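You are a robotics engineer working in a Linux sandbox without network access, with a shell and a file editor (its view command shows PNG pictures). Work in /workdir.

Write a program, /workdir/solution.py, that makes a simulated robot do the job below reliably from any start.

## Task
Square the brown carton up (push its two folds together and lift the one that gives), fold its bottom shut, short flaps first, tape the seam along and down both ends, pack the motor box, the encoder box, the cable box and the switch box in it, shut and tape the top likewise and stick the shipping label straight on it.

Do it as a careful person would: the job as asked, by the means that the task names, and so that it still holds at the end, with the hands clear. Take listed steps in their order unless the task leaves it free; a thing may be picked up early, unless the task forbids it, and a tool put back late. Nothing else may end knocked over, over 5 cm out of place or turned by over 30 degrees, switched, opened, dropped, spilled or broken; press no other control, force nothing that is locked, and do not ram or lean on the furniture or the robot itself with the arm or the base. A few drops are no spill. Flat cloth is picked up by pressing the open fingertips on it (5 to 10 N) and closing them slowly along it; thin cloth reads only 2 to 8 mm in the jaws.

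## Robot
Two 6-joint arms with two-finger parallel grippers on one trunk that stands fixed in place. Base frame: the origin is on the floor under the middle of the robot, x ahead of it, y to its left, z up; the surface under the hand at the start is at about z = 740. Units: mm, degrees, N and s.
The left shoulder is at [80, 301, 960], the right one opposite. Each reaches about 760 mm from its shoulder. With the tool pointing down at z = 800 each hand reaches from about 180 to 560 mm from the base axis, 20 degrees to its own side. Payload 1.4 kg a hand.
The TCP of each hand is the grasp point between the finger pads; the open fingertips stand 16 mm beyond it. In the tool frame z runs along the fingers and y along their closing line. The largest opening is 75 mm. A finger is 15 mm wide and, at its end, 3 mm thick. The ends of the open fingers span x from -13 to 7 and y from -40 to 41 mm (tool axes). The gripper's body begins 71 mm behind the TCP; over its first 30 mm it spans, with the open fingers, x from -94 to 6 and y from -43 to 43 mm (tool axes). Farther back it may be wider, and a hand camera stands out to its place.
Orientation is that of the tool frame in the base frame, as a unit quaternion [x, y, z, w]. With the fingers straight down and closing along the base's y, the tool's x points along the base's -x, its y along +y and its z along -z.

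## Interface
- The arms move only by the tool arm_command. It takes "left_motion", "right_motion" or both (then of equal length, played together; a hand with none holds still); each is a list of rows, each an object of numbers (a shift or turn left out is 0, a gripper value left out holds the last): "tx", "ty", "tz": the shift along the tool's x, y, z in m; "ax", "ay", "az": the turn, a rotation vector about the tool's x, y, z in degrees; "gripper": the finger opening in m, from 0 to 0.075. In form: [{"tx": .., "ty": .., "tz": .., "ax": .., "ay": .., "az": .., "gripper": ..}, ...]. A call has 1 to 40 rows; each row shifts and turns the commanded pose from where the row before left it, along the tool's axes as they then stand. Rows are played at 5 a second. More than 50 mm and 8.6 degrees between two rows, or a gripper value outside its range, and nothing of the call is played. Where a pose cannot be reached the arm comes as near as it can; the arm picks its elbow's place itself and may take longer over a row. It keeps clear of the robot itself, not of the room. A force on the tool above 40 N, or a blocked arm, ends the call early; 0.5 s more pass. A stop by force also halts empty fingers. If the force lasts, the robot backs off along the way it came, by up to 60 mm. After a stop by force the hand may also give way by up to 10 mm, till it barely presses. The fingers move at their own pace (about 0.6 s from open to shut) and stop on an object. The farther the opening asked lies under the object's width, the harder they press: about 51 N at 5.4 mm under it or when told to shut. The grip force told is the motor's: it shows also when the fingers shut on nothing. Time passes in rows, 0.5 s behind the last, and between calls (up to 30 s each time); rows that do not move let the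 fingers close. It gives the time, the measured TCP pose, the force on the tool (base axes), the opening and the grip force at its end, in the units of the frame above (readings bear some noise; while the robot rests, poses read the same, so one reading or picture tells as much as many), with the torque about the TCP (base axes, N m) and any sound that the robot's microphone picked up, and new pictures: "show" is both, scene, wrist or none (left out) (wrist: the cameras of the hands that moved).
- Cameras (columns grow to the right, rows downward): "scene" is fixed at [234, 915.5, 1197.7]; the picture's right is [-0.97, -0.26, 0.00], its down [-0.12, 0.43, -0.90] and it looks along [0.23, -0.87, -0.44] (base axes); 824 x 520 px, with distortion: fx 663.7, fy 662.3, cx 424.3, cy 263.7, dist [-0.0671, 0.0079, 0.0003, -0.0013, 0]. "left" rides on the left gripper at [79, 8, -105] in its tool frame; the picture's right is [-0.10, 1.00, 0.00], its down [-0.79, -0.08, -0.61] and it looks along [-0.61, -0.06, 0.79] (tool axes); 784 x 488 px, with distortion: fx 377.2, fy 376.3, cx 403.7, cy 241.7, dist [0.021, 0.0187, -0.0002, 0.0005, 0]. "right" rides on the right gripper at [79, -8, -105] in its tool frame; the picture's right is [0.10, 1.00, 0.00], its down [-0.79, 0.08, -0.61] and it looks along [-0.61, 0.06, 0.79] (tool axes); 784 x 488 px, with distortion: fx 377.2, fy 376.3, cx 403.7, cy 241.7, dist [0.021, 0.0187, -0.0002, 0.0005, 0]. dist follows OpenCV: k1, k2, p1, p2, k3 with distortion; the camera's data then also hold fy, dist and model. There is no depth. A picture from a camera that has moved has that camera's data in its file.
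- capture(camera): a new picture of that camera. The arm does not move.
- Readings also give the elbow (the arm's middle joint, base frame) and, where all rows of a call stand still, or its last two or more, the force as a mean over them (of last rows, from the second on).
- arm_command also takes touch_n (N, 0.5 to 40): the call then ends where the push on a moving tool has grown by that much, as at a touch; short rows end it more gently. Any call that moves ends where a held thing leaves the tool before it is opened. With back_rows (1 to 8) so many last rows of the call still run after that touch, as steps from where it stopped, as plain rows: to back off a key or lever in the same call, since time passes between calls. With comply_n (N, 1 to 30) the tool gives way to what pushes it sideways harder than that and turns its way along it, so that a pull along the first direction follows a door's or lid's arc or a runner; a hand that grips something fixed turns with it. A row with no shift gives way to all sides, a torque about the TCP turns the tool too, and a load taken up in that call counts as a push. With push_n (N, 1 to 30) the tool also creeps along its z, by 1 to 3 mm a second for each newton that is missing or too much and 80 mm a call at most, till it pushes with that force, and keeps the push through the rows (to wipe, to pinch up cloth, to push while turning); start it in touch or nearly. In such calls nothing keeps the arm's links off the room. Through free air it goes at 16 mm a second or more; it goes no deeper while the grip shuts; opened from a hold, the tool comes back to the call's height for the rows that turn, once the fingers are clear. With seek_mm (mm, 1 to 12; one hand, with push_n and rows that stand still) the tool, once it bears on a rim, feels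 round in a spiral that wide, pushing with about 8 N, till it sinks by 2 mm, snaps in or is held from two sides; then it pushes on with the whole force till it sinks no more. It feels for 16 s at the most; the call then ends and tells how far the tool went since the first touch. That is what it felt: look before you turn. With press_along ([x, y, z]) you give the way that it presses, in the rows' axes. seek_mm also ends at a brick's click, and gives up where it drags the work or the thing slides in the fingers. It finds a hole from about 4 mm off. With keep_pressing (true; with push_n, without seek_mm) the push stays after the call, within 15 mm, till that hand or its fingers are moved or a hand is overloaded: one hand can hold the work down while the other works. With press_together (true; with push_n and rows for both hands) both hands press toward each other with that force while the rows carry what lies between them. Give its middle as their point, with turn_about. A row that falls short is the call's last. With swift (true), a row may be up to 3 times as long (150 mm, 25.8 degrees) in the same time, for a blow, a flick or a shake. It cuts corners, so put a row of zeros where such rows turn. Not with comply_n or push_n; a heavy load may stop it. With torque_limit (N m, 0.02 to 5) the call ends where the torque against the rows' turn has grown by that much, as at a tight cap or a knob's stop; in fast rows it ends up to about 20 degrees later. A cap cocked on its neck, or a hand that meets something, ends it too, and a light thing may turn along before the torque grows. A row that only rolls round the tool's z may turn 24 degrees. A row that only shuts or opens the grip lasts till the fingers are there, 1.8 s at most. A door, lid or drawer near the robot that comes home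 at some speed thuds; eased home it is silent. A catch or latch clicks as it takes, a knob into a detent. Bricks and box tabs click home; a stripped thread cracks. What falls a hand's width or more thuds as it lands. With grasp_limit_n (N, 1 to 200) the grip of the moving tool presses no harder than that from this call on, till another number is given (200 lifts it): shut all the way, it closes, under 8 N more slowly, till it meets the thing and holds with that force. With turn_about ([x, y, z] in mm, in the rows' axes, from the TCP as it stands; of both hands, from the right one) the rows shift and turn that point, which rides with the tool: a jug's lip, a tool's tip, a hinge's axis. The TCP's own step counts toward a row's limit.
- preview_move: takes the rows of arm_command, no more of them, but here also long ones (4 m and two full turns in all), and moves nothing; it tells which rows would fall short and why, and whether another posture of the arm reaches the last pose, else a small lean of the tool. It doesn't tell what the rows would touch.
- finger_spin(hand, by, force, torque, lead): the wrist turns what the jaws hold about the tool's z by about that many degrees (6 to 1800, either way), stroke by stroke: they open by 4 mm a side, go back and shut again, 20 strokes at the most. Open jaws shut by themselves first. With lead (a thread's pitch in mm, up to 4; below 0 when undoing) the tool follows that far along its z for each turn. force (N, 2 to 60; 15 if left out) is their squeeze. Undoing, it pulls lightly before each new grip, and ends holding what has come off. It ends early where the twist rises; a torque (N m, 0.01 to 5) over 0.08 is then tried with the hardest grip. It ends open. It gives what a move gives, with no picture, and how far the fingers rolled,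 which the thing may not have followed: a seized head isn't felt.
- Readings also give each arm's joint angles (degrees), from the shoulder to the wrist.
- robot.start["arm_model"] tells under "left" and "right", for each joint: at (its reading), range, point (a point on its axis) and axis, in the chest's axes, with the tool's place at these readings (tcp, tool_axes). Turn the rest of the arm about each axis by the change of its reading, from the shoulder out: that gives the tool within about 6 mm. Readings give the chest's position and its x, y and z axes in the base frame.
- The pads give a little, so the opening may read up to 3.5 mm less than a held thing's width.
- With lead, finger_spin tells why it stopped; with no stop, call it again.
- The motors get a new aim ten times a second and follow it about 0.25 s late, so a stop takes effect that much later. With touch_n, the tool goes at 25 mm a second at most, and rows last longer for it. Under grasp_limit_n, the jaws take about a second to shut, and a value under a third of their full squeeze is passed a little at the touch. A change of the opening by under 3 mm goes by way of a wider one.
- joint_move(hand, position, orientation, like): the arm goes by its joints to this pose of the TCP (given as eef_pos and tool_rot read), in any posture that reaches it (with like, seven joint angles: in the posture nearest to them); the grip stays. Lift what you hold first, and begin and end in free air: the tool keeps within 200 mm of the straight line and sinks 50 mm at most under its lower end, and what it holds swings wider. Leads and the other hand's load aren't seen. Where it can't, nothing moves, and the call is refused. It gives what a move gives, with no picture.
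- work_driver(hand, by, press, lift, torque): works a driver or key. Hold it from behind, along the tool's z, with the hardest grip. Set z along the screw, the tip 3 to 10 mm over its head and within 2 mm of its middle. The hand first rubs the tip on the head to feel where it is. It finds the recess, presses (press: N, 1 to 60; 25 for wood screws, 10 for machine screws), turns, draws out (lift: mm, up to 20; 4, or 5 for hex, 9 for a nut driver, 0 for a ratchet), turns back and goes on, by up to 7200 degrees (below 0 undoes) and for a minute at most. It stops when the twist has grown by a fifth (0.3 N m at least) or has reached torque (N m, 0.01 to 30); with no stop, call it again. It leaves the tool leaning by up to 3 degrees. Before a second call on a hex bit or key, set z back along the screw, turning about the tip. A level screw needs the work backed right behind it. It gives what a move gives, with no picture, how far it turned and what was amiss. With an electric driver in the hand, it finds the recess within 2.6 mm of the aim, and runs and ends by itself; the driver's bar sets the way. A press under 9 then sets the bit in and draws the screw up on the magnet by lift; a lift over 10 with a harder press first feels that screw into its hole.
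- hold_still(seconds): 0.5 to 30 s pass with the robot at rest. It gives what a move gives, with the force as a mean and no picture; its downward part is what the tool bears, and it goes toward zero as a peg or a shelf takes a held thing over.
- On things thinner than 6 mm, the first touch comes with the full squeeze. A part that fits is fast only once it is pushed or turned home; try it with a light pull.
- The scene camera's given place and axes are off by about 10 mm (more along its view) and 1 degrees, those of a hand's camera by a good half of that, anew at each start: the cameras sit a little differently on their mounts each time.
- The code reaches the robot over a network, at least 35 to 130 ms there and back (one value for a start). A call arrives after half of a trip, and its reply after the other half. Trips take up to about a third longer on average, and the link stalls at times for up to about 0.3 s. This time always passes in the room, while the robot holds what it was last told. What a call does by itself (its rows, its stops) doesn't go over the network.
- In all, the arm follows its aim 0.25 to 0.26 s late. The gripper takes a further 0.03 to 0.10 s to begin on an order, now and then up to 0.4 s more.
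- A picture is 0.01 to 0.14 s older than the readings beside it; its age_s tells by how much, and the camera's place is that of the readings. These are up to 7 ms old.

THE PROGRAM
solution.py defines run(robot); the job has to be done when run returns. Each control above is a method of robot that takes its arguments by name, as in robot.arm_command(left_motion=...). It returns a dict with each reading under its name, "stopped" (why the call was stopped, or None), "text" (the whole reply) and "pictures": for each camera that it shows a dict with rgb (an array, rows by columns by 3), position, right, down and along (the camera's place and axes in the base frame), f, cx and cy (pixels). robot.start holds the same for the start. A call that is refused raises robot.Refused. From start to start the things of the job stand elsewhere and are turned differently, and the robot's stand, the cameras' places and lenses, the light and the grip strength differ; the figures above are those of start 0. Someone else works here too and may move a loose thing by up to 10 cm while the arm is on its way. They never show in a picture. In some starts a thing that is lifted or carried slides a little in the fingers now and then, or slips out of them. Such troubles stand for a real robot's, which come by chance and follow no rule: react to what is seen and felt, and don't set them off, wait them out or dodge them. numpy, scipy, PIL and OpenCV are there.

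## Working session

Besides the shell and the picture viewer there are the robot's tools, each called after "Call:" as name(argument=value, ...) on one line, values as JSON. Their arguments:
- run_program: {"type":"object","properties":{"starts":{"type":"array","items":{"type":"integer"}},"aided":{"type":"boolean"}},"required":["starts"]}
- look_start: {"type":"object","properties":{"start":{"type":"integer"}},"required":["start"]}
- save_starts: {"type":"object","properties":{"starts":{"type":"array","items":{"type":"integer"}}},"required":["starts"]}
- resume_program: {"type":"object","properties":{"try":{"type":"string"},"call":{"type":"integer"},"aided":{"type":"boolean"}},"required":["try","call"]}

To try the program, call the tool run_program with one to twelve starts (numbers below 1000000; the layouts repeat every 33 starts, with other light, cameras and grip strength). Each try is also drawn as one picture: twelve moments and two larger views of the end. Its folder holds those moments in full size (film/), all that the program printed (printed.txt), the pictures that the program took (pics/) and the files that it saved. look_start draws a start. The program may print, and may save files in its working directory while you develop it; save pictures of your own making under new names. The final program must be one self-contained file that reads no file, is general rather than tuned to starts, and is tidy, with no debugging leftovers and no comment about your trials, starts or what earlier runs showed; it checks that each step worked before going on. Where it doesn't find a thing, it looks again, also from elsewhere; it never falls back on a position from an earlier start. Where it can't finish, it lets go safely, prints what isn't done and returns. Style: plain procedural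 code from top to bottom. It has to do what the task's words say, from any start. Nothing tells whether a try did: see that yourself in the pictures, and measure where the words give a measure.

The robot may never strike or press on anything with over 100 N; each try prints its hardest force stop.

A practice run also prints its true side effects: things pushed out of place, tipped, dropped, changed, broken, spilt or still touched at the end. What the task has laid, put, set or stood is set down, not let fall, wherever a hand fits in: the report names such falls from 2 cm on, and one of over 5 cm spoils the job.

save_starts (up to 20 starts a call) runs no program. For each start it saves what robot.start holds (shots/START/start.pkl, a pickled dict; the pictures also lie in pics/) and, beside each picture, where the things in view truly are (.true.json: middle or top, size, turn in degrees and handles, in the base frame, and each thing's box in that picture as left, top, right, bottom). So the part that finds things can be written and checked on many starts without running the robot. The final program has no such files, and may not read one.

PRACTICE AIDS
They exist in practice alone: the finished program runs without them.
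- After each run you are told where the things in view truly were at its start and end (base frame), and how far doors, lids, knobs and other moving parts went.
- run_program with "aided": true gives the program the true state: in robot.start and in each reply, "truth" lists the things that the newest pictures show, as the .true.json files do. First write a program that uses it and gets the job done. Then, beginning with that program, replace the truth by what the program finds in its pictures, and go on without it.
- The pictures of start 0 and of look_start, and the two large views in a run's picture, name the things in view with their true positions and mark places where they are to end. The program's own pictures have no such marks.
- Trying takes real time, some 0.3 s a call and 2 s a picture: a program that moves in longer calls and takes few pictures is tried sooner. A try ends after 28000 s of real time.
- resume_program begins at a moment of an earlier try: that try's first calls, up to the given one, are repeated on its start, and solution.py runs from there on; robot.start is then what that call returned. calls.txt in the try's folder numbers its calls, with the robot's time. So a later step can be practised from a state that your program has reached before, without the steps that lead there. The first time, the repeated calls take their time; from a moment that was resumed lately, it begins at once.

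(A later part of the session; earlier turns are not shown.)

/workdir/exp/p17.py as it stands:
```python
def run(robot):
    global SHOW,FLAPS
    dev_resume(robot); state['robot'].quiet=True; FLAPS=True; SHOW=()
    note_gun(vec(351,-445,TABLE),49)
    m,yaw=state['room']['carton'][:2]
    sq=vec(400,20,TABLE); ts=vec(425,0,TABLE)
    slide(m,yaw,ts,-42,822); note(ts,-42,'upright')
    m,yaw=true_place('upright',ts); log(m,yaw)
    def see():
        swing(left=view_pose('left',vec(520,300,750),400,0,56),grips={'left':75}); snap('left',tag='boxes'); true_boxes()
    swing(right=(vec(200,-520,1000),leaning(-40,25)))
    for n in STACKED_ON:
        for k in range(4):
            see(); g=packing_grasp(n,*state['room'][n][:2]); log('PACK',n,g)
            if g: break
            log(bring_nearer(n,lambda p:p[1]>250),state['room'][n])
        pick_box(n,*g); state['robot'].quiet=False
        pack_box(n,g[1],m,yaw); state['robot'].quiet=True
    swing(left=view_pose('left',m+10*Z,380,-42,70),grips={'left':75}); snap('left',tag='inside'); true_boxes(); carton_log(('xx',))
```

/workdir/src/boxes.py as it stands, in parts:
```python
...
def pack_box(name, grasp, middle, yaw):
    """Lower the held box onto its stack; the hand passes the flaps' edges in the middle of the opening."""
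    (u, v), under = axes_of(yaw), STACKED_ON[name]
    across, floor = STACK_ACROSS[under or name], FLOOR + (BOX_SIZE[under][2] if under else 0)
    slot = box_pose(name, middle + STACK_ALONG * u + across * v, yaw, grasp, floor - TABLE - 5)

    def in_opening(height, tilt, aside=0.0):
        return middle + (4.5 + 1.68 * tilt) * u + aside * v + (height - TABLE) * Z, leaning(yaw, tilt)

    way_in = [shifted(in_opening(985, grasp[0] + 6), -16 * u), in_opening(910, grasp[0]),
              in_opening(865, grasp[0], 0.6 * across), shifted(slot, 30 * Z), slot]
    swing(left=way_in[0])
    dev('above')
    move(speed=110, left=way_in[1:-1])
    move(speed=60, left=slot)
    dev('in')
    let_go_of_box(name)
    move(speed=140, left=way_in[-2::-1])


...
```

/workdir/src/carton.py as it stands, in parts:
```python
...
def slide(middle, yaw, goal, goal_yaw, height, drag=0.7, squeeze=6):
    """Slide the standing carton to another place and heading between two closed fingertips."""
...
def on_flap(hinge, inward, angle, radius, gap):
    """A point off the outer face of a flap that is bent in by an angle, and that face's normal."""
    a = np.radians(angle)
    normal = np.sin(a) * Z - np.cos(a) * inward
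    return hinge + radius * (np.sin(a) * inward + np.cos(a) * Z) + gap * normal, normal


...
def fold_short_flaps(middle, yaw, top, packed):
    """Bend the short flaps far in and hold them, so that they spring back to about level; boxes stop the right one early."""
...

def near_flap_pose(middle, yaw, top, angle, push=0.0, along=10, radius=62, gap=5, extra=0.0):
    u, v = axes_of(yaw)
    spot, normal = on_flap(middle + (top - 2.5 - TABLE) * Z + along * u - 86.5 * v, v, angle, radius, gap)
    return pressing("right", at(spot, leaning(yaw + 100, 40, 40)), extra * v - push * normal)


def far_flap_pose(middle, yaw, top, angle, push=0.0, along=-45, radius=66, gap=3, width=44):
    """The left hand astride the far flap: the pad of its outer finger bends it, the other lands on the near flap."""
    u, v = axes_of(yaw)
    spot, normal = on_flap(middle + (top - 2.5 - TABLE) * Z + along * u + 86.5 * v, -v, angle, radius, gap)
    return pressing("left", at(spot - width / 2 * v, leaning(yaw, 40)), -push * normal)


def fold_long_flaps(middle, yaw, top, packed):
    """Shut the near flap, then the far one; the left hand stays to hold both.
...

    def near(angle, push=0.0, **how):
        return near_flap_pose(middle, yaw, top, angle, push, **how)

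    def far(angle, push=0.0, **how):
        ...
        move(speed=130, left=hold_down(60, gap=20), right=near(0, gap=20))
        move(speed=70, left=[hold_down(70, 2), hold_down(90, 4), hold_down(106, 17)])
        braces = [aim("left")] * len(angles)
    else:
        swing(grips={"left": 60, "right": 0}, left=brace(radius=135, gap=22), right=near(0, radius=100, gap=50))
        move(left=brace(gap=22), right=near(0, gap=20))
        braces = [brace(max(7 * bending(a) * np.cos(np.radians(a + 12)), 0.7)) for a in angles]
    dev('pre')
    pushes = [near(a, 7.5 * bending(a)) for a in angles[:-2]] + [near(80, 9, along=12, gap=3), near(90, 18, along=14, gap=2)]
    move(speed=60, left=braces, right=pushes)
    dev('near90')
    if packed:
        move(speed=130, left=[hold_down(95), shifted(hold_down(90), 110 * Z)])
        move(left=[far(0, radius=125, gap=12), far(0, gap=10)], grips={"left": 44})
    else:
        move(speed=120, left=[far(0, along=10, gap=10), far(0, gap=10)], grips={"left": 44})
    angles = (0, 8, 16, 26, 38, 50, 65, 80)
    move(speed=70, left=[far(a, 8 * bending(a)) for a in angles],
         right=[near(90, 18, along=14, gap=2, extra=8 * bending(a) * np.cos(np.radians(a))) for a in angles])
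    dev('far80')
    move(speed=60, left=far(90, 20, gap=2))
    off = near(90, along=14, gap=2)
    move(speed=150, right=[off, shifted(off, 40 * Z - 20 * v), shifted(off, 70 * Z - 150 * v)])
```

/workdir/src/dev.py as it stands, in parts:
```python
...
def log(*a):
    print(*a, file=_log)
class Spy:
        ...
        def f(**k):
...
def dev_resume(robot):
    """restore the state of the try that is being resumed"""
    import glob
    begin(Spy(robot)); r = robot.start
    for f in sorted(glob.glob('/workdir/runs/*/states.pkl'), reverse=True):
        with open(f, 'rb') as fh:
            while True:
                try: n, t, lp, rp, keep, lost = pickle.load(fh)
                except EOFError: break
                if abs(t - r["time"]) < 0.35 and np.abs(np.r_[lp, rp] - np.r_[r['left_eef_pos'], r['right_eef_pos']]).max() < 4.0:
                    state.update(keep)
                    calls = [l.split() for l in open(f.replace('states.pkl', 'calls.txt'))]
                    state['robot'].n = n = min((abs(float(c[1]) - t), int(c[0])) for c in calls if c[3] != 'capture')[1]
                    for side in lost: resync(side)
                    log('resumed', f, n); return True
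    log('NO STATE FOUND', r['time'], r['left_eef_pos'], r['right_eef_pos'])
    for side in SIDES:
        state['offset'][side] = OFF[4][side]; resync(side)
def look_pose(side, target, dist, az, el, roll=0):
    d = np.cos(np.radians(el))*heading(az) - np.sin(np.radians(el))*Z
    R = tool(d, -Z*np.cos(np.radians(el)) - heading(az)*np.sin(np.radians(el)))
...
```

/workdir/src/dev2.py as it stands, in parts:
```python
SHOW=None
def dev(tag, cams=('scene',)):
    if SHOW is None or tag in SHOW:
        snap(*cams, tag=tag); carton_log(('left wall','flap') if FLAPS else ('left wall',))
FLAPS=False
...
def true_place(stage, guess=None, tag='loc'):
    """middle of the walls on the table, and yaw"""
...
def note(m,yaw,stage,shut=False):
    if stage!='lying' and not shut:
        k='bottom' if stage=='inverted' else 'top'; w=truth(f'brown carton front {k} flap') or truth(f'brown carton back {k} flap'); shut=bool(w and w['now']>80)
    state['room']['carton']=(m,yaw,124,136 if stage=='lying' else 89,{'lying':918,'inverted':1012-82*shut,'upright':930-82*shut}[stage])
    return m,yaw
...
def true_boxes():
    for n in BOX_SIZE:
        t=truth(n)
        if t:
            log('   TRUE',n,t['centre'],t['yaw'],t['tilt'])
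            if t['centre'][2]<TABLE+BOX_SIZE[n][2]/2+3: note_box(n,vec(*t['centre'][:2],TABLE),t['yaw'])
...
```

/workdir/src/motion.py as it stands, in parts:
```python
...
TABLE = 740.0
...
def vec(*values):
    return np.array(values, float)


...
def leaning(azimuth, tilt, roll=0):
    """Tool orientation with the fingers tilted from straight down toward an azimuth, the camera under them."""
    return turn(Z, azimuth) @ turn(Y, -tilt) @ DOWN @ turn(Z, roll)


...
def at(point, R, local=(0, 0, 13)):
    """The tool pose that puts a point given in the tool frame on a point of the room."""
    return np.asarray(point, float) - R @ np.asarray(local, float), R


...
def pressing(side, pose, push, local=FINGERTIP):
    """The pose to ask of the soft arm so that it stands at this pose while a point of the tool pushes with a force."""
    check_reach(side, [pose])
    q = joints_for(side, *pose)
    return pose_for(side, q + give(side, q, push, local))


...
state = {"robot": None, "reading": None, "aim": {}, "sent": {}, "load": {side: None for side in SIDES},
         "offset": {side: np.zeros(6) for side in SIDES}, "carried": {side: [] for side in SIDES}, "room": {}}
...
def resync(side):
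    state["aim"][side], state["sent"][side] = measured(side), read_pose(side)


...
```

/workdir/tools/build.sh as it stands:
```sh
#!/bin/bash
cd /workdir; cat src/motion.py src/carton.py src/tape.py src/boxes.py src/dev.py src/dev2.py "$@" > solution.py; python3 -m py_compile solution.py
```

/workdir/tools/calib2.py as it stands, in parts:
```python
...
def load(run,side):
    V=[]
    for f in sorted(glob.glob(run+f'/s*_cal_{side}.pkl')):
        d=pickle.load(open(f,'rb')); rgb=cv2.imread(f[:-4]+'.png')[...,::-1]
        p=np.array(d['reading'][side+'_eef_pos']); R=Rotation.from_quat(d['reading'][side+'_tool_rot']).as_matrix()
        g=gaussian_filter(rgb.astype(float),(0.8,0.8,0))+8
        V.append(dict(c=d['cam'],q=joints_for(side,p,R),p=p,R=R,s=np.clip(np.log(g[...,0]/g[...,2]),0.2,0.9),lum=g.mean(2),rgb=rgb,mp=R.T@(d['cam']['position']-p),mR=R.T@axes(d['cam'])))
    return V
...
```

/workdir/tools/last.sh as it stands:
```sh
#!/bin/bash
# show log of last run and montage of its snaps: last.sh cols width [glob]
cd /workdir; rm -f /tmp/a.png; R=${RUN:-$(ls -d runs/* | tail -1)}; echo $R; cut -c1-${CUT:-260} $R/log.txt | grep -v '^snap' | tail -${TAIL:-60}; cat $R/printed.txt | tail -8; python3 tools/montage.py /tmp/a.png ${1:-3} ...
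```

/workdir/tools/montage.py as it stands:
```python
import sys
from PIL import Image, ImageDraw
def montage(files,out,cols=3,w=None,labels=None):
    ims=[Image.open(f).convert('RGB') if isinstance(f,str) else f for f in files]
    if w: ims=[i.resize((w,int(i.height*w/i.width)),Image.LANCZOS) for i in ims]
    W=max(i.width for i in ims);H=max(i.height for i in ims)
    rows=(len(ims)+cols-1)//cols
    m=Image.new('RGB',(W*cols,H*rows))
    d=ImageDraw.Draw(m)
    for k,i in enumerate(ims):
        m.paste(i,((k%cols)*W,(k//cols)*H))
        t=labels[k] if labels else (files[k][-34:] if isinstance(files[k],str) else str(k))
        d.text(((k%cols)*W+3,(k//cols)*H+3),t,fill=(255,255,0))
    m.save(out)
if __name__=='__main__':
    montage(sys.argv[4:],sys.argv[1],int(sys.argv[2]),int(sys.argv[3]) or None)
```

```bash
cd /workdir; python3 - <<'E'
s=open('/workdir/src/carton.py').read()
a=s.index('def near_flap_pose'); b=s.index('def far_flap_pose')
s=s[:a]+s[b:]
s=s.replace('''    def near(angle, push=0.0, **how):
        return near_flap_pose(middle, yaw, top, angle, push, **how)
''','''    def near(angle, push=0.0, radius=62, gap=5, pull=0.0):
        hinge = middle + (top - 2.5 - TABLE) * Z + (34 if packed else 12) * u - 86.5 * v
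        spot, normal = on_flap(hinge, v, angle, radius, gap)
        return pressing("right", at(spot, leaning(yaw + 102, 49 if packed else 40, 40)), pull * v - push * normal)
''')
s=s.replace("near(80, 9, along=12, gap=3), near(90, 18, along=14, gap=2)","near(80, 9, gap=3), near(90, 18, gap=2)").replace("near(90, 18, along=14, gap=2, extra=","near(90, 18, gap=2, pull=").replace("near(90, along=14, gap=2)","near(90, gap=2)")
open('/workdir/src/carton.py','w').write(s)
E
tools/build.sh exp/p17.py; python3 /tmp/d5.py | tail -5
```

```text
  long930 l: margin 30 arms 18 plat 104
  long930 r: margin 37 arms 18 plat 109
  long848 l: margin 25 arms 6 plat 84
  long848 r: margin 37 arms 6 plat 62
```

Call:
resume_program(try="066_start4", call=164, aided=true)

```text
start 4: the program ran to its end; ended at 450 s after 71 calls; force stops 0; side effects: none; picture: runs/073_start4/film.png
truly, at the start (base frame, mm): brown carton middle [430.0, 105.0, 742.0], turned -90.0 degrees; motor box middle [492.0, 329.0, 760.0], turned -51.0 degrees; brown carton inside top [385.0, 105.0, 828.0], turned -90.0 degrees; encoder box middle [512.0, 459.0, 757.0], turned -89.0 degrees; cable box middle [634.0, 184.0, 754.0], turned -118.0 degrees; switch box middle [625.0, 440.0, 755.0], turned 146.0 degrees; shipping label middle [625.0, -335.0, 815.0], turned -90.0 degrees; tennis ball middle [360.0, 500.0, 777.0], turned -90.0 degrees; brown carton back bottom flap middle [336.0, -65.0, 752.0], turned to 0.0 degrees (shut 90.0, open 0.0); brown carton right bottom flap middle [340.0, -100.0, 745.0], turned to -0.0 degrees (shut 90.0, open 0.0); white dish middle [360.0, 500.0, 751.0], turned -90.0 degrees; brown carton back wall middle [430.0, -65.0, 752.0], turned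 to 178.0 degrees (shut 90.0, open 0.0); brown carton front bottom flap middle [336.0, 105.0, 742.0], turned to 0.0 degrees (shut 90.0, open 0.0); brown carton right wall middle [430.0, -100.0, 745.0], turned to 2.0 degrees (shut 90.0, open 0.0); blue shorts middle [26.0, 643.0, 766.0], its own corners (two of the hem, then the upper outer ends) [[76.0, 628.0, 741.0], [-6.0, 598.0, 741.0], [-17.0, 655.0, 761.0], [-9.0, 674.0, 741.0]], the middle of its top edge [-56.0, 623.0, 759.0], 28% lying open; brown carton left bottom flap middle [340.0, 140.0, 749.0], turned to 0.0 degrees (shut 90.0, open 0.0)
truly, at the end (base frame, mm): brown carton middle [481.0, 68.0, 792.0], turned -43.0 degrees; motor box middle [426.0, -56.0, 767.0], turned -42.0 degrees; brown carton inside top [421.0, 5.0, 748.0], turned -43.0 degrees; encoder box middle [478.0, -1.0, 793.0], turned 135.0 degrees; cable box middle [474.0, -1.0, 761.0], turned 137.0 degrees; switch box middle [429.0, -51.0, 802.0], turned 137.0 degrees; shipping label middle [625.0, -335.0, 815.0], turned -90.0 degrees; brown carton left top flap middle [336.0, 86.0, 882.0], turned to 1.1 degrees (shut 90.0, open 0.0); brown carton back top flap middle [366.0, -63.0, 886.0], turned to -1.3 degrees (shut 90.0, open 0.0); brown carton front top flap middle [482.0, 69.0, 886.0], turned to -1.3 degrees (shut 90.0, open 0.0); brown carton left wall middle [335.0, 86.0, 792.0], turned to 87.8 degrees (shut 90.0, open 0.0); brown carton back wall middle [366.0, -62.0, 792.0], turned to 92.2 degrees (shut 90.0, open 0.0); brown carton right top flap middle [511.0, -80.0, 882.0], turned to 1.4 degrees (shut 90.0, open 0.0); brown carton left bottom flap middle [368.0, 58.0, 746.0], turned to 89.9 degrees (shut 90.0, open 0.0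); brown carton back bottom flap middle [396.0, -31.0, 742.0], turned to 90.0 degrees (shut 90.0, open 0.0); brown carton front bottom flap middle [451.0, 37.0, 742.0], turned to 90.1 degrees (shut 90.0, open 0.0)
truly, parts that move: brown carton back bottom flap turns from 90 (shut) to 0 (open) degrees: 0 at the start, 0 to 90.2 on the way, 90 at the end; brown carton right bottom flap turns from 90 (shut) to 0 (open) degrees: -0 at the start, -0 to 90 on the way, 89.8 at the end; brown carton back wall turns from 90 (shut) to 0 (open) degrees: 178 at the start, 92.2 to 178 on the way, 92.2 at the end; brown carton front bottom flap turns from 90 (shut) to 0 (open) degrees: 0 at the start, 0 to 90.2 on the way, 90.1 at the end; brown carton right wall turns from 90 (shut) to 0 (open) degrees: 2 at the start, 2 to 87.8 on the way, 87.8 at the end; brown carton left bottom flap turns from 90 (shut) to 0 (open) degrees: 0 at the start, 0 to 90 on the way, 89.9 at the end; brown carton left top flap turns from 90 (shut) to 0 (open) degrees: 1.1 at the start, 1.1 to 1.1 on the way, 1.1 at the end; brown carton back top flap turns from 90 (shut) to 0 (open) degrees: 0.8 at the start, -1.3 to 0.8 on the way, -1.3 at the end
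```

```bash
cd /workdir; CUT=170 TAIL=90 tools/last.sh 3 500 's*_[bi]*left'
```

```text
runs/073_start4
resumed /workdir/runs/066_start4/states.pkl 164
   TRUE c[482.0, 67.0, 792.0] yaw-44.0 tilt90 babo=90.1 bato=0.8 frto=0.6 lebo=89.9 leto=1.1 lewa=87.8 rito=1.4
[421.6   4.4 740. ] -44.0
   VIEW 400 0 54 0
   TRUE motor box [492.0, 329.0, 760.0] -51.0 0
   TRUE encoder box [512.0, 459.0, 757.0] -89.0 0
   TRUE cable box [634.0, 184.0, 754.0] -118.0 0
   TRUE switch box [625.0, 440.0, 755.0] 146.0 0
PACK motor box (-51.0, (28, -10))
#180 t=350.7 rt=51  L[451.8 -24.6 977.4] e[-2.5  2.7 -7.6] F[-2.9  2.8 -4. ] w54.5 
#181 t=353.4 rt=56  L[435.3 -53.4 794.8] e[-2.9  5.5 -2.2] F[ 3.3 -2.8 -2.8] w54.5 
#182 t=354.6 rt=58  L[441.9 -58.9 780.8] e[ 3.6  0.1 13.8] F[-1.   1.7  3.4] w54.5 
#183 t=356.0 rt=60  L[441.9 -59.2 781.6] e[ 3.7 -0.3 14.6] F[ 0.6 -0.5  0.6] w65.5 
#184 t=358.5 rt=63  L[455.2 -27.  981.9] e[ 0.8  0.3 -3.1] F[ 1.7 -1.4  0.4] w65.5 
   VIEW 400 0 54 0
   TRUE motor box [429.0, -55.0, 767.0] -44.0 0
   TRUE encoder box [512.0, 459.0, 757.0] -89.0 0
   TRUE cable box [634.0, 184.0, 754.0] -118.0 0
   TRUE switch box [625.0, 440.0, 755.0] 146.0 0
PACK cable box None
True (array([426.2, 304. , 740. ]), -118.0, 42.5, 26.0, 768.0)
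   VIEW 400 0 54 0
   TRUE motor box [429.0, -55.0, 767.0] -44.0 0
   TRUE encoder box [512.0, 459.0, 757.0] -89.0 0
   TRUE cable box [412.0, 300.0, 754.0] -107.0 0
   TRUE switch box [625.0, 440.0, 755.0] 146.0 0
PACK cable box (73.0, (28, -10))
   PLAN pick_box 0.0s gap 10 l:carton ends 100 l:carton, 10 l:carton
   PLAN pack_box 0.2s gap 10 l:carton ends 10 l:carton, 24 l:carton
#197 t=383.9 rt=95  L[453.1 -26.  989. ] e[-1.3  1.3  4. ] F[-0.2  0.9  0.3] w49.0 
#198 t=386.7 rt=99  L[484.9 -12.1 801.2] e[-1.3 -2.8  7.2] F[-1.6  0.1  1.3] w49.0 
#199 t=387.8 rt=101  L[484.  -12.2 776.4] e[-2.2 -2.9 12.4] F[ 0.4 -0.9  4.4] w49.0 
#200 t=389.2 rt=103  L[483.8 -12.4 777.2] e[-2.4 -3.1 13.2] F[ 0.1 -0.8 -0.3] w63.0 
#201 t=391.8 rt=107  L[457.  -26.2 982.1] e[ 2.6  1.1 -2.9] F[-1.4  2.  -2.1] w63.0 
   VIEW 400 0 54 0
   TRUE motor box [428.0, -57.0, 767.0] -43.0 0
   TRUE encoder box [512.0, 459.0, 757.0] -89.0 0
   TRUE cable box [476.0, -2.0, 761.0] 136.0 0
   TRUE switch box [625.0, 440.0, 755.0] 146.0 0
PACK switch box None
True (array([400., 325., 740.]), 0, 35.0, 22.5, 770.0)
   VIEW 400 0 54 0
   TRUE motor box [428.0, -57.0, 767.0] -43.0 0
   TRUE encoder box [512.0, 459.0, 757.0] -89.0 0
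   TRUE cable box [476.0, -2.0, 761.0] 136.0 0
   TRUE switch box [402.0, 330.0, 755.0] -180.0 0
PACK switch box (0.0, (28, -10))
#218 t=416.4 rt=140  L[455.6 -25.5 988.5] e[1.2 1.7 3.5] F[ 3.2 -2.2  1.2] w43.9 
#219 t=418.8 rt=143  L[436.2 -58.4 840.5] e[-2.   0.6  6.5] F[ 0.6  1.3 -0.4] w43.9 
#220 t=419.9 rt=145  L[438.9 -61.4 818.1] e[ 0.7 -2.4 14.1] F[-0.4 -0.5  2.7] w43.9 
#221 t=421.2 rt=146  L[438.1 -59.2 812.2] e[-0.2 -0.3  8.2] F[ 0.  -0.7  0.8] w56.0 
#222 t=423.6 rt=149  L[453.4 -29.2 985.1] e[-1.  -1.9  0.1] F[ 0.5  0.1 -1.3] w56.0 
   VIEW 400 0 54 0
   TRUE motor box [423.0, -61.0, 767.0] -42.0 0
   TRUE encoder box [512.0, 459.0, 757.0] -89.0 0
   TRUE cable box [471.0, -5.0, 761.0] 137.0 0
   TRUE switch box [425.0, -55.0, 802.0] 137.0 0
PACK encoder box (91.0, (28, -10))
#229 t=439.8 rt=173  L[455.9 -24.8 984.4] e[ 1.5  2.5 -0.6] F[ 4.9 -6.   1.9] w47.2 
#230 t=442.3 rt=176  L[485.   -8.1 827.8] e[-1.2  1.2  5.8] F[1.3 0.7 0.1] w47.2 
#231 t=443.5 rt=178  L[484.1  -9.8 805.3] e[-2.  -0.5 13.3] F[-4.6  2.2  3.9] w47.2 
#232 t=444.9 rt=181  L[483.3 -11.1 806.5] e[-2.9 -1.7 14.5] F[0.  0.6 0.2] w61.2 
#233 t=447.2 rt=184  L[456.5 -24.5 983.9] e[ 2.1  2.8 -1.1] F[ 4.8 -3.4  2.8] w61.2 
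   VIEW 380 -27 62 -25
   TRUE motor box [426.0, -56.0, 767.0] -42.0 0
   TRUE encoder box [478.0, -1.0, 793.0] 135.0 0
   TRUE cable box [474.0, -1.0, 761.0] 137.0 0
   TRUE switch box [429.0, -51.0, 802.0] 137.0 0
   TRUE c[481.0, 68.0, 792.0] yaw-43.0 tilt90
```

```bash
cd /workdir; tail -2 runs/073_start4/calls.txt; sed -i 's/floor - TABLE - 5)/floor - TABLE - 2)/' src/boxes.py; cat > exp/p18.py <<'E'
def run(robot):
    global SHOW,FLAPS
    dev_resume(robot); state['robot'].quiet=True; FLAPS=True; SHOW=('short','pre','near90','far80')
    m,yaw=state['room']['carton'][:2]
    sq=vec(400,20,TABLE); ts=vec(425,0,TABLE)
    slide(m,yaw,sq,-90,822,1.5,9); note(sq,-90,'upright')
    m,yaw=true_place('upright',sq); log(m,yaw); true_boxes()
    fold_short_flaps(m,yaw,848,True); dev('short')
    slide(m,yaw,ts,-42,822,1.5,9); note(ts,-42,'upright')
    m,yaw=true_place('upright',ts); log(m,yaw)
    state['robot'].quiet=False
    fold_long_flaps(m,yaw,848,True); dev('short')
E
tools/build.sh exp/p18.py
```

```text
234 449.8 s arm_command
235 449.8 s capture
```

Call:
resume_program(try="073_start4", call=234, aided=true)

```text
start 4: the program crashed; ended at 451 s after 0 calls; force stops 0; side effects: none; picture: runs/074_start4/film.png
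truly, at the start (base frame, mm): brown carton middle [430.0, 105.0, 742.0], turned -90.0 degrees; motor box middle [492.0, 329.0, 760.0], turned -51.0 degrees; brown carton inside top [385.0, 105.0, 828.0], turned -90.0 degrees; encoder box middle [512.0, 459.0, 757.0], turned -89.0 degrees; cable box middle [634.0, 184.0, 754.0], turned -118.0 degrees; switch box middle [625.0, 440.0, 755.0], turned 146.0 degrees; shipping label middle [625.0, -335.0, 815.0], turned -90.0 degrees; tennis ball middle [360.0, 500.0, 777.0], turned -90.0 degrees; brown carton back bottom flap middle [336.0, -65.0, 752.0], turned to 0.0 degrees (shut 90.0, open 0.0); brown carton right bottom flap middle [340.0, -100.0, 745.0], turned to -0.0 degrees (shut 90.0, open 0.0); white dish middle [360.0, 500.0, 751.0], turned -90.0 degrees; brown carton back wall middle [430.0, -65.0, 752.0], turned to 178.0 degrees (shut 90.0, open 0.0); brown carton front bottom flap middle [336.0, 105.0, 742.0], turned to 0.0 degrees (shut 90.0, open 0.0); brown carton right wall middle [430.0, -100.0, 745.0], turned to 2.0 degrees (shut 90.0, open 0.0); blue shorts middle [26.0, 643.0, 766.0], its own corners (two of the hem, then the upper outer ends) [[76.0, 628.0, 741.0], [-6.0, 598.0, 741.0], [-17.0, 655.0, 761.0], [-9.0, 674.0, 741.0]], the middle of its top edge [-56.0, 623.0, 759.0], 28% lying open; brown carton left bottom flap middle [340.0, 140.0, 749.0], turned to 0.0 degrees (shut 90.0, open 0.0)
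truly, at the end (base frame, mm): brown carton middle [481.0, 68.0, 792.0], turned -43.0 degrees; brown carton inside top [421.0, 5.0, 748.0], turned -43.0 degrees; encoder box middle [479.0, -2.0, 793.0], turned 135.0 degrees; cable box middle [475.0, -1.0, 761.0], turned 137.0 degrees; shipping label middle [625.0, -335.0, 815.0], turned -90.0 degrees; brown carton left top flap middle [335.0, 86.0, 882.0], turned to 1.1 degrees (shut 90.0, open 0.0); brown carton back top flap middle [365.0, -63.0, 886.0], turned to -1.3 degrees (shut 90.0, open 0.0); brown carton front top flap middle [482.0, 69.0, 886.0], turned to -1.5 degrees (shut 90.0, open 0.0); brown carton left wall middle [335.0, 87.0, 792.0], turned to 87.8 degrees (shut 90.0, open 0.0); brown carton back wall middle [366.0, -62.0, 792.0], turned to 92.2 degrees (shut 90.0, open 0.0); brown carton right top flap middle [511.0, -80.0, 882.0], turned to 1.4 degrees (shut 90.0, open 0.0); brown carton left bottom flap middle [367.0, 58.0, 746.0], turned to 89.9 degrees (shut 90.0, open 0.0); brown carton front bottom flap middle [451.0, 37.0, 742.0], turned to 90.1 degrees (shut 90.0, open 0.0); brown carton right wall middle [512.0, -81.0, 792.0], turned to 87.8 degrees (shut 90.0, open 0.0); brown carton right bottom flap middle [480.0, -52.0, 746.0], turned to 89.8 degrees (shut 90.0, open 0.0); red tape gun middle [399.0, -363.0, 769.0], turned 49.0 degrees
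truly, parts that move: brown carton back bottom flap turns from 90 (shut) to 0 (open) degrees: 0 at the start, 0 to 90.1 on the way, 90 at the end; brown carton right bottom flap turns from 90 (shut) to 0 (open) degrees: -0 at the start, -0 to 89.9 on the way, 89.8 at the end; brown carton back wall turns from 90 (shut) to 0 (open) degrees: 178 at the start, 92.2 to 178 on the way, 92.2 at the end; brown carton front bottom flap turns from 90 (shut) to 0 (open) degrees: 0 at the start, 0 to 90.2 on the way, 90.1 at the end; brown carton right wall turns from 90 (shut) to 0 (open) degrees: 2 at the start, 2 to 87.8 on the way, 87.8 at the end; brown carton left bottom flap turns from 90 (shut) to 0 (open) degrees: 0 at the start, 0 to 89.9 on the way, 89.9 at the end; brown carton left top flap turns from 90 (shut) to 0 (open) degrees: 1.1 at the start, 1.1 to 1.1 on the way, 1.1 at the end; brown carton front top flap turns from 90 (shut) to 0 (open) degrees: 0.6 at the start, -1.5 to 0.6 on the way, -1.5 at the end
Traceback (most recent call last):
  File "solution.py", line 1041, in run
    m,yaw=state['room']['carton'][:2]
          ~~~~~~~~~~~~~^^^^^^^^^^
KeyError: 'carton'
```

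```bash
cd /workdir; CUT=190 TAIL=50 tools/last.sh 4 450 's*scene'
```

```text
runs/074_start4
NO STATE FOUND 450.6 [334.7, 50.9, 990.6] [194.2, -515.0, 1001.8]
  File "<frozen runpy>", line 203, in _run_module_as_main
  File "<frozen runpy>", line 88, in _run_code
  File "solution.py", line 1041, in run
    m,yaw=state['room']['carton'][:2]
          ~~~~~~~~~~~~~^^^^^^^^^^
KeyError: 'carton'Traceback (most recent call last):
  File "/workdir/tools/montage.py", line 16, in <module>
    montage(sys.argv[4:],sys.argv[1],int(sys.argv[2]),int(sys.argv[3]) or None)
    ~~~~~~~^^^^^^^^^^^^^^^^^^^^^^^^^^^^^^^^^^^^^^^^^^^^^^^^^^^^^^^^^^^^^^^^^^^^
  File "/workdir/tools/montage.py", line 4, in montage
    ims=[Image.open(f).convert('RGB') if isinstance(f,str) else f for f in files]
         ~~~~~~~~~~^^^
    fp = builtins.open(filename, "rb")
FileNotFoundError: [Errno 2] No such file or directory: 'runs/074_start4/s*scene.png'
```

```bash
cd /workdir; python3 - <<'E'
s=open('src/dev.py').read()
a=s.index("    for f in sorted(glob.glob('/workdir/runs/*/states.pkl')"); b=s.index("    log('NO STATE FOUND'")
s=s[:a]+'''    for f in sorted(glob.glob('/workdir/runs/*/states.pkl'), reverse=True):
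        C = []
        with open(f, 'rb') as fh:
            while True:
                try: n, t, lp, rp, keep, lost = pickle.load(fh)
                except EOFError: break
                e = np.abs(np.r_[lp, rp] - np.r_[r['left_eef_pos'], r['right_eef_pos']]).max()
                if abs(t - r["time"]) < 6 and e < 5.0: C.append((abs(t - r['time']) + e, t, keep, lost))
        if C:
            _, t, keep, lost = min(C, key=lambda c: c[0])
            state.update(keep)
            calls = [l.split() for l in open(f.replace('states.pkl', 'calls.txt'))]
            state['robot'].n = n = min((abs(float(c[1]) - t), int(c[0])) for c in calls if c[3] != 'capture')[1]
            for side in lost: resync(side)
            log('resumed', f, n); return True
'''+s[b:]
open('src/dev.py','w').write(s)
E
tools/build.sh exp/p18.py
```

```text
(no output)
```

Call:
resume_program(try="073_start4", call=234, aided=true)

```text
start 4: the program ran to its end; ended at 529 s after 37 calls; force stops 0; side effects: spares carton front top is still touched; picture: runs/075_start4/film.png
truly, at the start (base frame, mm): brown carton middle [430.0, 105.0, 742.0], turned -90.0 degrees; motor box middle [492.0, 329.0, 760.0], turned -51.0 degrees; brown carton inside top [385.0, 105.0, 828.0], turned -90.0 degrees; encoder box middle [512.0, 459.0, 757.0], turned -89.0 degrees; cable box middle [634.0, 184.0, 754.0], turned -118.0 degrees; switch box middle [625.0, 440.0, 755.0], turned 146.0 degrees; shipping label middle [625.0, -335.0, 815.0], turned -90.0 degrees; tennis ball middle [360.0, 500.0, 777.0], turned -90.0 degrees; brown carton back bottom flap middle [336.0, -65.0, 752.0], turned to 0.0 degrees (shut 90.0, open 0.0); brown carton right bottom flap middle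 [340.0, -100.0, 745.0], turned to -0.0 degrees (shut 90.0, open 0.0); white dish middle [360.0, 500.0, 751.0], turned -90.0 degrees; brown carton back wall middle [430.0, -65.0, 752.0], turned to 178.0 degrees (shut 90.0, open 0.0); brown carton front bottom flap middle [336.0, 105.0, 742.0], turned to 0.0 degrees (shut 90.0, open 0.0); brown carton right wall middle [430.0, -100.0, 745.0], turned to 2.0 degrees (shut 90.0, open 0.0); blue shorts middle [26.0, 643.0, 766.0], its own corners (two of the hem, then the upper outer ends) [[76.0, 628.0, 741.0], [-6.0, 598.0, 741.0], [-17.0, 655.0, 761.0], [-9.0, 674.0, 741.0]], the middle of its top edge [-56.0, 623.0, 759.0], 28% lying open; brown carton left bottom flap middle [340.0, 140.0, 749.0], turned to 0.0 degrees (shut 90.0, open 0.0)
truly, at the end (base frame, mm): brown carton middle [473.0, 62.0, 792.0], turned -39.0 degrees; motor box middle [426.0, -61.0, 767.0], turned -39.0 degrees; encoder box middle [475.0, -7.0, 792.0], turned 140.0 degrees; cable box middle [472.0, -7.0, 761.0], turned 142.0 degrees; switch box middle [424.0, -54.0, 802.0], turned 142.0 degrees; shipping label middle [625.0, -335.0, 815.0], turned -90.0 degrees; brown carton left top flap middle [358.0, 44.0, 838.0], turned to 91.1 degrees (shut 90.0, open 0.0); brown carton front top flap middle [448.0, 32.0, 862.0], turned to 63.2 degrees (shut 90.0, open 0.0); brown carton left wall middle [324.0, 71.0, 792.0], turned to 89.4 degrees (shut 90.0, open 0.0); brown carton back top flap middle [386.0, -47.0, 869.0], turned to 53.0 degrees (shut 90.0, open 0.0); brown carton left bottom flap middle [358.0, 44.0, 745.0], turned to 89.8 degrees (shut 90.0, open 0.0); brown carton right top flap middle [479.0, -56.0, 841.0], turned to 87.9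 degrees (shut 90.0, open 0.0); brown carton back wall middle [364.0, -73.0, 792.0], turned to 90.6 degrees (shut 90.0, open 0.0); brown carton right bottom flap middle [479.0, -56.0, 745.0], turned to 89.7 degrees (shut 90.0, open 0.0); brown carton right wall middle [513.0, -83.0, 792.0], turned to 89.4 degrees (shut 90.0, open 0.0); red tape gun middle [399.0, -363.0, 769.0], turned 49.0 degrees
truly, parts that move: brown carton back bottom flap turns from 90 (shut) to 0 (open) degrees: 0 at the start, 0 to 90 on the way, 90 at the end; brown carton right bottom flap turns from 90 (shut) to 0 (open) degrees: -0 at the start, -0 to 89.8 on the way, 89.7 at the end; brown carton back wall turns from 90 (shut) to 0 (open) degrees: 178 at the start, 90.6 to 178 on the way, 90.6 at the end; brown carton front bottom flap turns from 90 (shut) to 0 (open) degrees: 0 at the start, 0 to 0 on the way, 0 at the end; brown carton right wall turns from 90 (shut) to 0 (open) degrees: 2 at the start, 2 to 89.4 on the way, 89.4 at the end; brown carton left bottom flap turns from 90 (shut) to 0 (open) degrees: 0 at the start, 0 to 89.8 on the way, 89.8 at the end; brown carton back top flap turns from 90 (shut) to 0 (open) degrees: -1.3 at the start, -1.3 to 90.3 on the way, 53 at the end; brown carton front top flap turns from 90 (shut) to 0 (open) degrees: -1.5 at the start, -1.5 to 63.2 on the way, 63.2 at the end
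```

```bash
cd /workdir; CUT=190 TAIL=50 tools/last.sh 4 450 's*scene'
```

```text
runs/075_start4
resumed /workdir/runs/073_start4/states.pkl 234
   TRUE c[487.0, 23.0, 792.0] yaw-88.0 tilt90 bato=-1.3 frto=-1.5 lebo=89.8 leto=1.0 lewa=87.8 ribo=89.8 rito=1.4
[400.1  20.  740. ] -88.0
   TRUE motor box [362.0, -28.0, 767.0] -87.0 0
   TRUE encoder box [436.0, -26.0, 793.0] 91.0 0
   TRUE cable box [434.0, -23.0, 761.0] 93.0 0
   TRUE switch box [365.0, -22.0, 802.0] 94.0 0
   TRUE c[487.0, 23.0, 792.0] yaw-88.0 tilt90 babo=90.0 bato=-1.3 frto=-1.5 lebo=89.8 leto=152.8 lewa=87.8 ribo=89.7 rito=103.9
   TRUE c[487.0, 23.0, 792.0] yaw-88.0 tilt90 bato=-1.2 frto=-1.5 lebo=89.7 leto=91.4 lewa=87.8 ribo=89.7 rito=61.0
   TRUE c[484.0, 67.0, 792.0] yaw-44.0 tilt90 bato=-1.2 frto=-1.4 lebo=89.7 leto=91.3 lewa=87.8 ribo=89.7 rito=60.9
[423.6   4.4 740. ] -44.0
#259 t=505.8 rt=87  L[487.4  -9.5 977.8] e[-2.2  3.9  6. ] F[-5.1  4.2 -3.2] w0.0 R[ 347.4 -126.1  955.6] e[-0.6 -0.4  1.6] F[2.9 1.6 1.7] w0.0 
#260 t=506.9 rt=89  L[495.9 -16.7 909.5] e[0.9 2.  9.8] F[0.4 0.7 1. ] w0.0 R[ 369.3 -105.7  917.6] e[ 0.4 -1.6  1.6] F[ 0.7 -0.8  1.7] w0.0 
#261 t=510.2 rt=94  L[453.7  14.3 819.8] e[ 31.  -23.6  55.2] F[-4.7  3.1 14. ] w0.0 
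   TRUE c[484.0, 67.0, 792.0] yaw-44.0 tilt90 babo=90.0 bato=-1.2 frto=-1.4 lebo=89.7 leto=91.3 lewa=87.8 ribo=89.7 rito=84.6
#263 t=515.9 rt=106  L[454.8  16.3 820.1] e[ 32.1 -21.6  55.5] F[-2.   1.9 14.9] w0.0 R[421.2 -52.5 849.1] e[67.6 45.6 75.4] F[-0.5  0.  17.1] w0.0 
   TRUE c[485.0, 67.0, 792.0] yaw-44.0 tilt90 bato=90.3 frto=-1.4 lebo=89.7 leto=91.3 lewa=89.4 ribo=89.7 rito=90.0
#265 t=518.5 rt=112  L[483.2  -3.7 976.1] e[1.4 2.2 9.7] F[-4.1  3.7 -1.7] w0.0 
#266 t=520.1 rt=115  L[439.1  96.6 931.1] e[2.2 1.5 9.7] F[-0.3 -0.6  2.2] w43.7 
#267 t=523.9 rt=122  L[395.1  59.1 876.2] e[45.8 -1.9 42.3] F[2.7 3.  8.9] w44.3 R[428.8 -48.1 849.1] e[67.7 45.9 72.4] F[-0.4  1.6 14.9] w0.0 
   TRUE c[473.0, 62.0, 792.0] yaw-39.0 tilt90 babo=90.0 bato=90.3 frto=54.2 lebo=89.7 leto=91.1 lewa=89.4 ribo=89.7 rito=90.0
#269 t=526.1 rt=127  L[390.1  62.2 860.6] e[ 89.4 -45.3  77.8] F[-1.6  1.9 22.9] w45.7 
#270 t=528.9 rt=132  R[ 323.8 -152.1  926.3] e[2.2 1.  0.2] F[1.7 1.3 0. ] w0.0 
   TRUE c[473.0, 62.0, 792.0] yaw-39.0 tilt90 bato=53.0 frto=63.2 lebo=89.8 leto=91.1 lewa=89.4 ribo=89.7 rito=87.9
```

View /tmp/a.png

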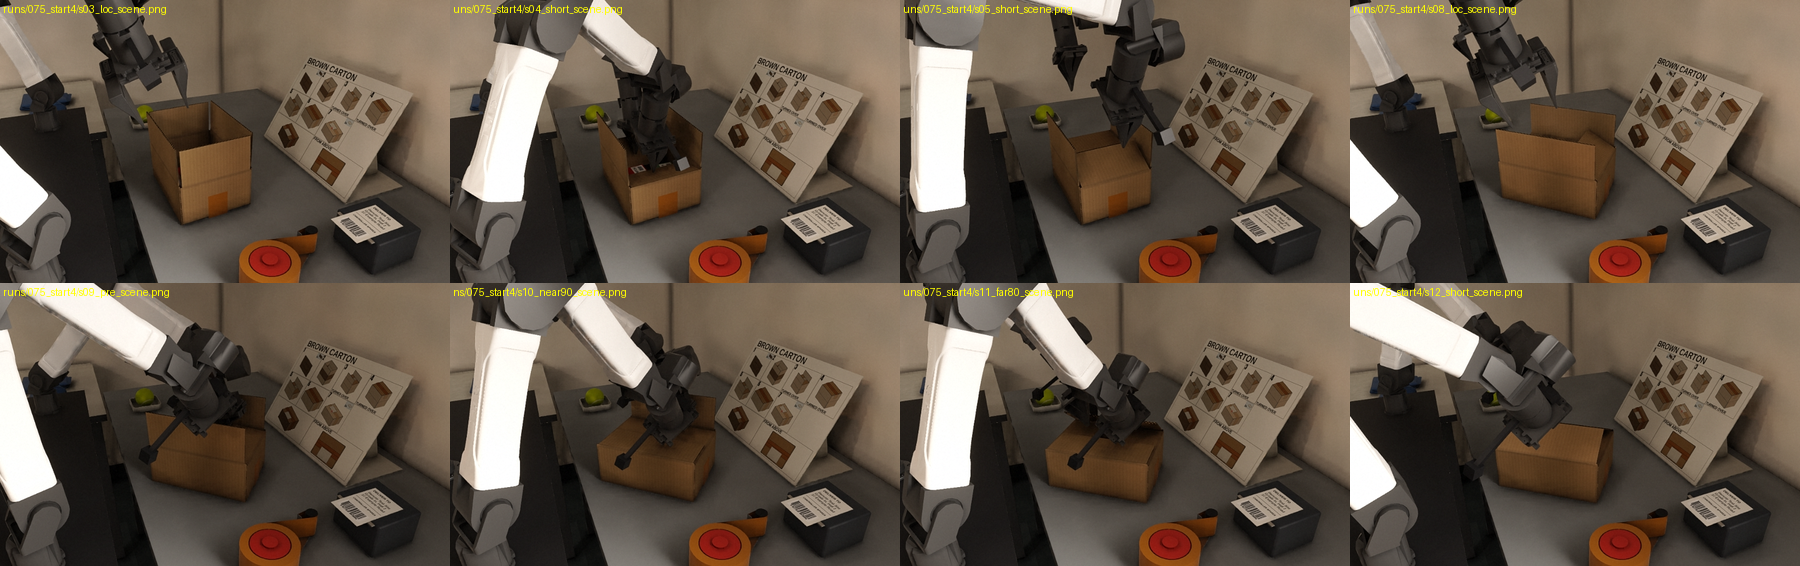

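```bash
cd /workdir; grep -E '^#26[5-9]|^#270' runs/075_start4/log.txt | cut -c1-250; grep -n "far80" -B3 -A6 runs/057_start4/log.txt | cut -c1-220 | head -30; grep -l far80 runs/*/log.txt
```

```text
#265 t=518.5 rt=112  L[483.2  -3.7 976.1] e[1.4 2.2 9.7] F[-4.1  3.7 -1.7] w0.0 
#266 t=520.1 rt=115  L[439.1  96.6 931.1] e[2.2 1.5 9.7] F[-0.3 -0.6  2.2] w43.7 
#267 t=523.9 rt=122  L[395.1  59.1 876.2] e[45.8 -1.9 42.3] F[2.7 3.  8.9] w44.3 R[428.8 -48.1 849.1] e[67.7 45.9 72.4] F[-0.4  1.6 14.9] w0.0 
#269 t=526.1 rt=127  L[390.1  62.2 860.6] e[ 89.4 -45.3  77.8] F[-1.6  1.9 22.9] w45.7 
#270 t=528.9 rt=132  R[ 323.8 -152.1  926.3] e[2.2 1.  0.2] F[1.7 1.3 0. ] w0.0 
runs/051_start4/log.txt
runs/072_start4/log.txt
runs/075_start4/log.txt
```

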